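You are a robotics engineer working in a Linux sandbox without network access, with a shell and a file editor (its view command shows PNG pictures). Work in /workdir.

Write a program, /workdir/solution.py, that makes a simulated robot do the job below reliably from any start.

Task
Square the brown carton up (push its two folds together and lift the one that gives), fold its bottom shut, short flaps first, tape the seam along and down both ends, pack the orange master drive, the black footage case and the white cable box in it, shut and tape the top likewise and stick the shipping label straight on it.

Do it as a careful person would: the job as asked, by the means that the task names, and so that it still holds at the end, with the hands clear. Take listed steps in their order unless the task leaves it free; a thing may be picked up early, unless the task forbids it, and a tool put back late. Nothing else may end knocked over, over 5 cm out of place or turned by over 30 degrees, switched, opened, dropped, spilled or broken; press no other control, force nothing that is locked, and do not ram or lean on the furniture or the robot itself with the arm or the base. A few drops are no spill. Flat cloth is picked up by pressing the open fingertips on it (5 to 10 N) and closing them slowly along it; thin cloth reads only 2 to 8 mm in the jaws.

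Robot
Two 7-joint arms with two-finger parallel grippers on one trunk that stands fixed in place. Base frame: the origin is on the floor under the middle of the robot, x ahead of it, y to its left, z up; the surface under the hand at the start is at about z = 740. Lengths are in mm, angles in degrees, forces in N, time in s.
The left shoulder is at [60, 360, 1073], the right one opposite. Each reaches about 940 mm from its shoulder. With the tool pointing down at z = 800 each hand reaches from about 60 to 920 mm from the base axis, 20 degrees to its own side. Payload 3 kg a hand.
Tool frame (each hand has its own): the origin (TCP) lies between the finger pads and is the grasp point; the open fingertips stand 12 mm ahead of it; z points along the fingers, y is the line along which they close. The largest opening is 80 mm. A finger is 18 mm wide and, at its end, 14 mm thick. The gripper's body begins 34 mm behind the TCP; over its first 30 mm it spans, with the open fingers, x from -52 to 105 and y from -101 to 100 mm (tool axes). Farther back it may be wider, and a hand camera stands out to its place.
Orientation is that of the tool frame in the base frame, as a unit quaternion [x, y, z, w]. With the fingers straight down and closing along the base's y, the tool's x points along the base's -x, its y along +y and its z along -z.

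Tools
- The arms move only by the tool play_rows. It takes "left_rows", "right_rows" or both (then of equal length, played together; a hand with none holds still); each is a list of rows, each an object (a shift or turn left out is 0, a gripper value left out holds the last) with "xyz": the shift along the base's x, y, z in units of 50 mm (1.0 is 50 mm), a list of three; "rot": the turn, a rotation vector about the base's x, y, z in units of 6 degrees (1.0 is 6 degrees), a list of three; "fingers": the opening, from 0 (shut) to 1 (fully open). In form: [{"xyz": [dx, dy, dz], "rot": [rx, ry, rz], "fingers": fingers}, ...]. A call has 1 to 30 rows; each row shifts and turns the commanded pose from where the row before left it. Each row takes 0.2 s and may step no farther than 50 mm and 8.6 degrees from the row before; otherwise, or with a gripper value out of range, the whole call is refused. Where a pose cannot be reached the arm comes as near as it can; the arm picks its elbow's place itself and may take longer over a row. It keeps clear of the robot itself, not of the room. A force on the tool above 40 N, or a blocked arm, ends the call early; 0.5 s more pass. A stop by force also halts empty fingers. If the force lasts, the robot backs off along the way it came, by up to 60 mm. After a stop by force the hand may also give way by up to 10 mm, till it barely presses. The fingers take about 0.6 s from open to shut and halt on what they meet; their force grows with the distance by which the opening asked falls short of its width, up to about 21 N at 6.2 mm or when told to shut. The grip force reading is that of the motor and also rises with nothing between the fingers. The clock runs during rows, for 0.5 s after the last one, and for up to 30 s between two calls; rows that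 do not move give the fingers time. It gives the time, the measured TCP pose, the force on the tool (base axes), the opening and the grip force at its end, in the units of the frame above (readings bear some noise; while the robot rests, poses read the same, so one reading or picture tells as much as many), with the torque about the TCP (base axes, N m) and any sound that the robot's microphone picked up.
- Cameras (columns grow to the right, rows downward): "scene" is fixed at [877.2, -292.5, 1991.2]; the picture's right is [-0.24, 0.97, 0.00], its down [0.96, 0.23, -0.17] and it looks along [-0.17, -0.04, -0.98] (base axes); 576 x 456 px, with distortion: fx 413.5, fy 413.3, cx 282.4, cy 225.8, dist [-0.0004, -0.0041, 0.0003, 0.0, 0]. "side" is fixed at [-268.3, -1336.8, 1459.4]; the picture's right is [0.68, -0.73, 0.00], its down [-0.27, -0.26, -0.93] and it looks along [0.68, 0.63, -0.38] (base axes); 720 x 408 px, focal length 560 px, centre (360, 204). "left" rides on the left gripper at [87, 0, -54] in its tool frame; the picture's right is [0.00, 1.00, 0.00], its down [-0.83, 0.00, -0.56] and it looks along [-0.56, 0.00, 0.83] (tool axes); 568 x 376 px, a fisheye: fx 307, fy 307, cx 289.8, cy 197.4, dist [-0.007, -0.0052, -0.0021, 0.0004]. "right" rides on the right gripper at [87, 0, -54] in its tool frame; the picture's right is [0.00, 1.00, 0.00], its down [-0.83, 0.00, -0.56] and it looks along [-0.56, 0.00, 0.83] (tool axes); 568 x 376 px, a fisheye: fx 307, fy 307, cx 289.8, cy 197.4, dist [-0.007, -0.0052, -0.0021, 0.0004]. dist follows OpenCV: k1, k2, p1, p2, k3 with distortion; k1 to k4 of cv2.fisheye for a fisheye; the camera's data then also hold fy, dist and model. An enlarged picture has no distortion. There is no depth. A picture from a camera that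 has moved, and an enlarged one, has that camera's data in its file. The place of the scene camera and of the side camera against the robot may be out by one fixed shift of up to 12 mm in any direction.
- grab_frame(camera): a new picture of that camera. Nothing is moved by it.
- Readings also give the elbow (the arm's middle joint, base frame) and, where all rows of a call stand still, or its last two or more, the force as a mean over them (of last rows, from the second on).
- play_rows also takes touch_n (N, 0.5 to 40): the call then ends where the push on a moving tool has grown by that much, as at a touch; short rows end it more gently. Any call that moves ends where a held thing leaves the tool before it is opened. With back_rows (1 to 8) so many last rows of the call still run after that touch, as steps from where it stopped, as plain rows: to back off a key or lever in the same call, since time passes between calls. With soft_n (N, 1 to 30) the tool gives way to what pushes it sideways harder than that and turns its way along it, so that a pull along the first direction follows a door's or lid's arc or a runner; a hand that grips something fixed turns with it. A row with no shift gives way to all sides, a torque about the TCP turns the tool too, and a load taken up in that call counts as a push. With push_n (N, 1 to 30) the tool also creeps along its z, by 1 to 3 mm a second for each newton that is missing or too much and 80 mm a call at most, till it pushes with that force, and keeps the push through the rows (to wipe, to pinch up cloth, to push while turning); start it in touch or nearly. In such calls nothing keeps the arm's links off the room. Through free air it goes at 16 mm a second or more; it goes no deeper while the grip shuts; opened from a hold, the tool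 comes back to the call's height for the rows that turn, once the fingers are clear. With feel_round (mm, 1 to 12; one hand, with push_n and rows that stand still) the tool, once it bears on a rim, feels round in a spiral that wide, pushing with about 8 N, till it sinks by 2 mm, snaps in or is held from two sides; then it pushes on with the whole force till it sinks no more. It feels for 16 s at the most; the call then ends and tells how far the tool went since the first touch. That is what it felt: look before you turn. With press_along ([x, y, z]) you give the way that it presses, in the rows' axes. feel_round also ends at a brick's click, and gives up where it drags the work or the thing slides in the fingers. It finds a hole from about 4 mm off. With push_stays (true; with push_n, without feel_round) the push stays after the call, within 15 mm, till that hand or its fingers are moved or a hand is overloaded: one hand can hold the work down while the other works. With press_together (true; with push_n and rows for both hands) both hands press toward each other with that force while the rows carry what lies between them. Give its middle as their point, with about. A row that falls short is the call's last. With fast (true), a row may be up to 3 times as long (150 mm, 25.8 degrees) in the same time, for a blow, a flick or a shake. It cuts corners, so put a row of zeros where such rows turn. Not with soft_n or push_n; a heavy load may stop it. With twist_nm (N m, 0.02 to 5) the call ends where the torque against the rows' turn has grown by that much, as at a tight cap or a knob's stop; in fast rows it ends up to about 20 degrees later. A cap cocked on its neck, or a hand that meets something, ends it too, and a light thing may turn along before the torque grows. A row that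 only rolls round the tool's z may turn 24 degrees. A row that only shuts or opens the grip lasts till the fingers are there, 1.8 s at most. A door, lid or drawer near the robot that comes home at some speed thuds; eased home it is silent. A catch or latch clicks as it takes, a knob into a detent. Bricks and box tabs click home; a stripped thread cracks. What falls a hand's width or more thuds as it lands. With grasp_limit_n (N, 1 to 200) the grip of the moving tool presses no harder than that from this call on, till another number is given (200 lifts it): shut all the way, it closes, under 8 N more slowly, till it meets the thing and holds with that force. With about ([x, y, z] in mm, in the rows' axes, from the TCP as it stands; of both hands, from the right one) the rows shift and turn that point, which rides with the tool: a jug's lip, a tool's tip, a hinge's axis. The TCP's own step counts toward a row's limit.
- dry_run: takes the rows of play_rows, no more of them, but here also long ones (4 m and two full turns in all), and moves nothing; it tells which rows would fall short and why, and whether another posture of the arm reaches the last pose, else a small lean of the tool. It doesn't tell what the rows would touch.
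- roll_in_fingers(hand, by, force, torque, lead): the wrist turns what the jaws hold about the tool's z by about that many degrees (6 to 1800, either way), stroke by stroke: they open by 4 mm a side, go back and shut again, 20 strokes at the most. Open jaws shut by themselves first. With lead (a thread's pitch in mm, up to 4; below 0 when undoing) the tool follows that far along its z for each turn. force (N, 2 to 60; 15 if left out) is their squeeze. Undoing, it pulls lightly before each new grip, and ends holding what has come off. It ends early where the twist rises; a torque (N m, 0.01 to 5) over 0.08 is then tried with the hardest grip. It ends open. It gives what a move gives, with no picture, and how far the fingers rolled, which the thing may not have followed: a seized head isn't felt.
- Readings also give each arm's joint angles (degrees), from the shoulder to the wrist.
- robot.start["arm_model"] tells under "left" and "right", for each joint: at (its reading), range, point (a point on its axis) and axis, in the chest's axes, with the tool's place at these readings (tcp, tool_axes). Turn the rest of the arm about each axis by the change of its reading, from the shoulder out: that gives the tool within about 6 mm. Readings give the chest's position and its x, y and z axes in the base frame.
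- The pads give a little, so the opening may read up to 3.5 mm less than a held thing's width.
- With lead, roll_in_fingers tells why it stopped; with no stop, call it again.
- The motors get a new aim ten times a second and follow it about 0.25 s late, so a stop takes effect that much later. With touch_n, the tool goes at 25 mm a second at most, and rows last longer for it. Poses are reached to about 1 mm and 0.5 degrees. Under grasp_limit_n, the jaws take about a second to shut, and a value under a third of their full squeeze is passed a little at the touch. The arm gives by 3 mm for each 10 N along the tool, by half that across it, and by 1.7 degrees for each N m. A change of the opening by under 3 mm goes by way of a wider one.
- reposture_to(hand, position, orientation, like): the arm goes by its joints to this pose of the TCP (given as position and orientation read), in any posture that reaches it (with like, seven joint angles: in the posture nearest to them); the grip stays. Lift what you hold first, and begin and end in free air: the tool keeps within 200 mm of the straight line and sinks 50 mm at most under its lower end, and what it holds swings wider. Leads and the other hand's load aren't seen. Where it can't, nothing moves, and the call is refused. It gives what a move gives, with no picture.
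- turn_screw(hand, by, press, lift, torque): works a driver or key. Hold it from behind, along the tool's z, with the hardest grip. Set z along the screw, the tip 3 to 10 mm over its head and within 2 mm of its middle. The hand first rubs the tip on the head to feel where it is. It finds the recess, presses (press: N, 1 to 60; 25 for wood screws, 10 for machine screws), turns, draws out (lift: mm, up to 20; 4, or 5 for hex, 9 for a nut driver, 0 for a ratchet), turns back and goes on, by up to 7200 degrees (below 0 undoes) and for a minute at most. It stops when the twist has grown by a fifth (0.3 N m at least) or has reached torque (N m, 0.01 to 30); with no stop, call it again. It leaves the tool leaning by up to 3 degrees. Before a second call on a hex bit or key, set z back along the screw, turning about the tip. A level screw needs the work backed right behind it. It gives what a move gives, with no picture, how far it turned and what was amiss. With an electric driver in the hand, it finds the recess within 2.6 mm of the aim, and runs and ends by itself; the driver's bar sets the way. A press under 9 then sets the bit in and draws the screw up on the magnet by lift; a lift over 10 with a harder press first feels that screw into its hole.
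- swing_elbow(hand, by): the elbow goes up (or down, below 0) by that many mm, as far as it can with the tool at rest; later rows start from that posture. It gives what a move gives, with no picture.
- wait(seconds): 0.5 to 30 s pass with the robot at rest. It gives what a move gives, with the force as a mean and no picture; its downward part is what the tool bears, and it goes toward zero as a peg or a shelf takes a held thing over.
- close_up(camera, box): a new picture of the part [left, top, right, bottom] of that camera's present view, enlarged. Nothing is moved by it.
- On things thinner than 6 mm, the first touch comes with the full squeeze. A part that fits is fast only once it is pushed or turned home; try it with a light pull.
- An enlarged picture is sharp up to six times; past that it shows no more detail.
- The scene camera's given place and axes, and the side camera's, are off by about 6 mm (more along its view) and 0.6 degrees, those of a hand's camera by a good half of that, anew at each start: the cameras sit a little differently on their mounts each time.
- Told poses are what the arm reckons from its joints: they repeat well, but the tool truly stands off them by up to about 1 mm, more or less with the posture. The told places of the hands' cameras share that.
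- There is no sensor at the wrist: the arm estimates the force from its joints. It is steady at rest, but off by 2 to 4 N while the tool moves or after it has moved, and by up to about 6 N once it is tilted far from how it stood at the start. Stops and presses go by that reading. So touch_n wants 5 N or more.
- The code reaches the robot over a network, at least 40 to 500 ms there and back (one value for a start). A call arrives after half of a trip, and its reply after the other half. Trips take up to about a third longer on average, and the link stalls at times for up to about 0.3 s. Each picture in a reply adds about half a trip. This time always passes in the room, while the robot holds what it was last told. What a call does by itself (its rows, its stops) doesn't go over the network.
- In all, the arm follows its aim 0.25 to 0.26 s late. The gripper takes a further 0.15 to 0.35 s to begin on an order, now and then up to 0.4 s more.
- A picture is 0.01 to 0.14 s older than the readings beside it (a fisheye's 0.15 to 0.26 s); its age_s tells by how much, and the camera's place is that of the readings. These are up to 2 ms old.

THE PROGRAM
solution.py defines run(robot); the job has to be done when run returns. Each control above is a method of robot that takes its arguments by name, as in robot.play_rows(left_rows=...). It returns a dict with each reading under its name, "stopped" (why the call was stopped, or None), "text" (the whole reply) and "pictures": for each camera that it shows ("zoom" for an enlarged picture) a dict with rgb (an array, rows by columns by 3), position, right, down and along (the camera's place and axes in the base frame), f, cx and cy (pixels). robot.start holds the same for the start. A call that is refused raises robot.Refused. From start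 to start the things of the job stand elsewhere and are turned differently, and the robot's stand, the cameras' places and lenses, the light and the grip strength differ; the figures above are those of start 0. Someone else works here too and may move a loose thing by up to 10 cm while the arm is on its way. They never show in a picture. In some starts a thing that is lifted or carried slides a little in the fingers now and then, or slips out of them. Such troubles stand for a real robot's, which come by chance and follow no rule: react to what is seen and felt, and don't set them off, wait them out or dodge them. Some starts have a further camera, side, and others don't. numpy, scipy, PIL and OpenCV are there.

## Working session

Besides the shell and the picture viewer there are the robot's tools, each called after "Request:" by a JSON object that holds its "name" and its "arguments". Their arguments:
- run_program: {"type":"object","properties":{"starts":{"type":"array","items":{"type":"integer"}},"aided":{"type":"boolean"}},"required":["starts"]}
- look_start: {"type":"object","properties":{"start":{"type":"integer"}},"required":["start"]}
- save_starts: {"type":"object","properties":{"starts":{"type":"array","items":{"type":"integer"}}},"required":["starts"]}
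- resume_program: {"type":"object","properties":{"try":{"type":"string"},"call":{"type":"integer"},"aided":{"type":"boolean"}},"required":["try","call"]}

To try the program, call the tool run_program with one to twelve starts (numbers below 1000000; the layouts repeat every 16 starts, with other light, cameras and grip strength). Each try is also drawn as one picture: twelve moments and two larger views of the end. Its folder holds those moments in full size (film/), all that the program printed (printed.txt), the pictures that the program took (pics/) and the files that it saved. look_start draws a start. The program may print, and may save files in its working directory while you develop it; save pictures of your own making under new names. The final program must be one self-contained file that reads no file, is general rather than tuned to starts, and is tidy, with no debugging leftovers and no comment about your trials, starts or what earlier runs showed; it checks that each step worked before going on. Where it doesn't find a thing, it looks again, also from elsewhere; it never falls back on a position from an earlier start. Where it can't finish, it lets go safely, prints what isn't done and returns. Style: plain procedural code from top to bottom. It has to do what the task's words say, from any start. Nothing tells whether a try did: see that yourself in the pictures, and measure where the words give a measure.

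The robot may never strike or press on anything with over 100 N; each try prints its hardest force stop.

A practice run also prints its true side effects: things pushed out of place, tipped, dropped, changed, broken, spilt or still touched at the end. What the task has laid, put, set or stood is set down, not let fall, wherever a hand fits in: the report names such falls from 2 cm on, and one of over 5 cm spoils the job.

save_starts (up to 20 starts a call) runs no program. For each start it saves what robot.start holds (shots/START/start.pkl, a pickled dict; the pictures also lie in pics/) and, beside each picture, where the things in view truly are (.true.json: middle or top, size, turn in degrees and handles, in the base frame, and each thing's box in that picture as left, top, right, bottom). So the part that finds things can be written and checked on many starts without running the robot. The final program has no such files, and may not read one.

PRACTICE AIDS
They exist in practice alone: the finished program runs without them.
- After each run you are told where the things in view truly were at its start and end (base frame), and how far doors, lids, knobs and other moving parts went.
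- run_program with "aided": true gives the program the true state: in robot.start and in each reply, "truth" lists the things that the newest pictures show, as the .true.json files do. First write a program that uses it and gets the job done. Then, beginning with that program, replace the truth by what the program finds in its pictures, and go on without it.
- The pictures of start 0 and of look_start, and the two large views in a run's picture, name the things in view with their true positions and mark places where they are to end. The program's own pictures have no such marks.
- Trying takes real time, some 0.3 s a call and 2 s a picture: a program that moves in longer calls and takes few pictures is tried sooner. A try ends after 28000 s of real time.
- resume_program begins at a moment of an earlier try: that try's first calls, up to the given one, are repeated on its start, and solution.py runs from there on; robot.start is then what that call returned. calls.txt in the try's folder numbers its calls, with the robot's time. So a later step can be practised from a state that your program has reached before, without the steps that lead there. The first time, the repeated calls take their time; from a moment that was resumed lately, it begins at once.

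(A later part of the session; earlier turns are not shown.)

```bash
cd /workdir && cat tools/seams.py tools/ends.py tools/pics.py
```

```text
"""seams.py run:call:top ... rectified top from the scene zoom at that call"""
import sys,re; sys.path.insert(0,'/workdir/tools'); args=sys.argv[1:]
from pics import *
out=[]
for a in args:
    run,n,mid=a.split(':'); n=int(n); load_state(run); top={'b':ON_FLAPS,'t':ON_BOTTOM}[mid]+LONG_CREASE+CARD/2
    line=[l for l in open(f'/workdir/runs/{run}/log.txt') if l.startswith(f'[{n}] carton')][0]
    state['carton']=vec(*map(float,line.split()[2].split(',')[:3]))
    for k in (n-1,n):
        v=by_call(run,k); print(a,k,'%.2f'%tape_contrast(v,seam_places(top),X).min(),end='; ')
    s=lengthwise(); R=rot(Z,s[2]); im=rectify(v,v['rgb'].astype(np.float32),at(s,top*Z),R[:,1],R[:,0],140,0.7)[0][100:300]
    im=np.nan_to_num(im).astype(np.uint8)[...,::-1].copy(); cv2.putText(im,a,(5,15),0,.5,(0,0,0)); out.append(im)
while len(out)%3: out.append(out[0]*0)
cv2.imwrite('/workdir/pics/m.png',np.vstack([np.hstack(out[i:i+3]) for i in range(0,len(out),3)]))
"""straightened views of the taped ends: ends.py run_start... (ticks each 10 mm below the top)"""
import sys,re; sys.path.insert(0,'/workdir/tools')
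from pics import *
tiles=[]
for run in sys.argv[1:]:
    run=os.path.basename(run.rstrip('/')); load_state(run); jobs=[]
    zs=[v for v in (pic(run,int(n[:3])) for a,n in zip(names(run),names(run)[1:]) if n.endswith('zoom') and a.endswith('right')) if v['position'][2]<1100]
    for l in open(f'/workdir/runs/{run}/log.txt'):
        if l.startswith('=='): top=(ON_FLAPS if int(l.split()[1])<6 else ON_BOTTOM)+52.8
        m=re.match(r'\[(\d+)\] carton (\S+)',l)
        if m: s=vec(*map(float,m[2].split(',')))[:3]; s[2]=wrap(s[2],180)
        if 'tape end' in l: jobs.append((s,top,int(l.split()[2])))
    for (s,top,end),v in zip(jobs,zs):
        w=rectify(v,tone(v,'warm'),at(s,(end*123.6,0,top-40)),-Z,rot(Z,s[2])@Y,60,1)[0]
        im=cv2.cvtColor(np.clip((np.nan_to_num(w)-np.nanmedian(w))*220+90,0,255).astype(np.uint8),cv2.COLOR_GRAY2BGR)
        for k in range(8): cv2.line(im,(0,20+10*k),(14 if k%5==0 else 6,20+10*k),(0,0,255))
        cv2.line(im,(60,112),(60,120),(0,0,255)); cv2.putText(im,f"{run[9:]}{'B' if top>900 else 'T'}{'n' if end<0 else 'f'}",(66,116),0,.4,(0,255,255)); tiles.append(im)
tiles+=[tiles[0]*0]*(-len(tiles)%12)
cv2.imwrite('/workdir/pics/m.png',np.vstack([np.hstack(tiles[i:i+12]) for i in range(0,len(tiles),12)]))
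"""loads a run's pictures as views of the solution"""
import json,glob,os,pickle,sys
os.makedirs('/tmp/mock',exist_ok=True); os.chdir('/tmp/mock')
exec(open('/workdir/solution.py').read())
def load_state(run,n=None):
    f=sorted(glob.glob(f'/workdir/runs/{run}/state*.pkl'),key=os.path.getmtime)[-1] if n is None else f'/workdir/runs/{run}/state{n}.pkl'
    state.update(pickle.load(open(f,'rb'))[0])
def pic(run,n):
    f=glob.glob(f'/workdir/runs/{run}/pics/{n:03d}_*.png')[0]; c=json.load(open(f[:-4]+'.json')); c['position']=np.array(c['position']); c['rgb']=cv2.imread(f)[...,::-1]
    return as_view(c,state['correction'] if c['position'][2]>1600 else np.zeros(6))
def names(run): return [os.path.basename(f)[:-4] for f in sorted(glob.glob(f'/workdir/runs/{run}/pics/*.png'))]
def by_call(run,n):
    """the newest picture taken up to call n"""
    k=sum(l.split()[-1] in('grab_frame','close_up') for l in open(f'/workdir/runs/{run}/calls.txt').readlines()[n:])
    return pic(run,int([x for x in names(run) if not x.startswith('000')][-k-1][:3]))
```

View /workdir/runs/053_start56/film.png

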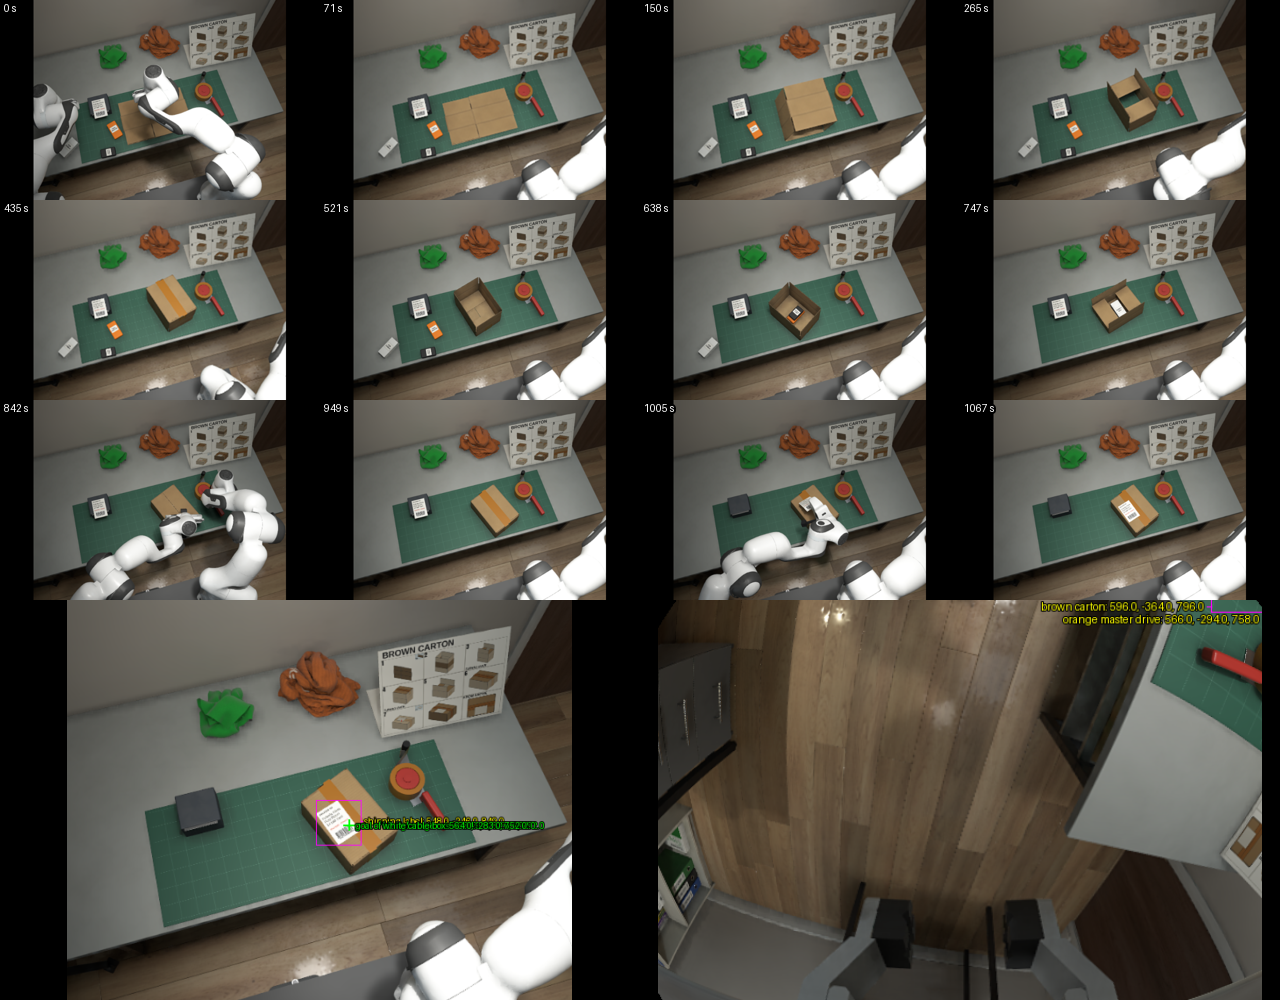

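```bash
cd /workdir && python3 tools/ends.py runs/053_start* ; ls pics | head -50
```

```text
all_scene.png
all_side.png
inhand.jpg
lay.png
m.png
m2.png
```

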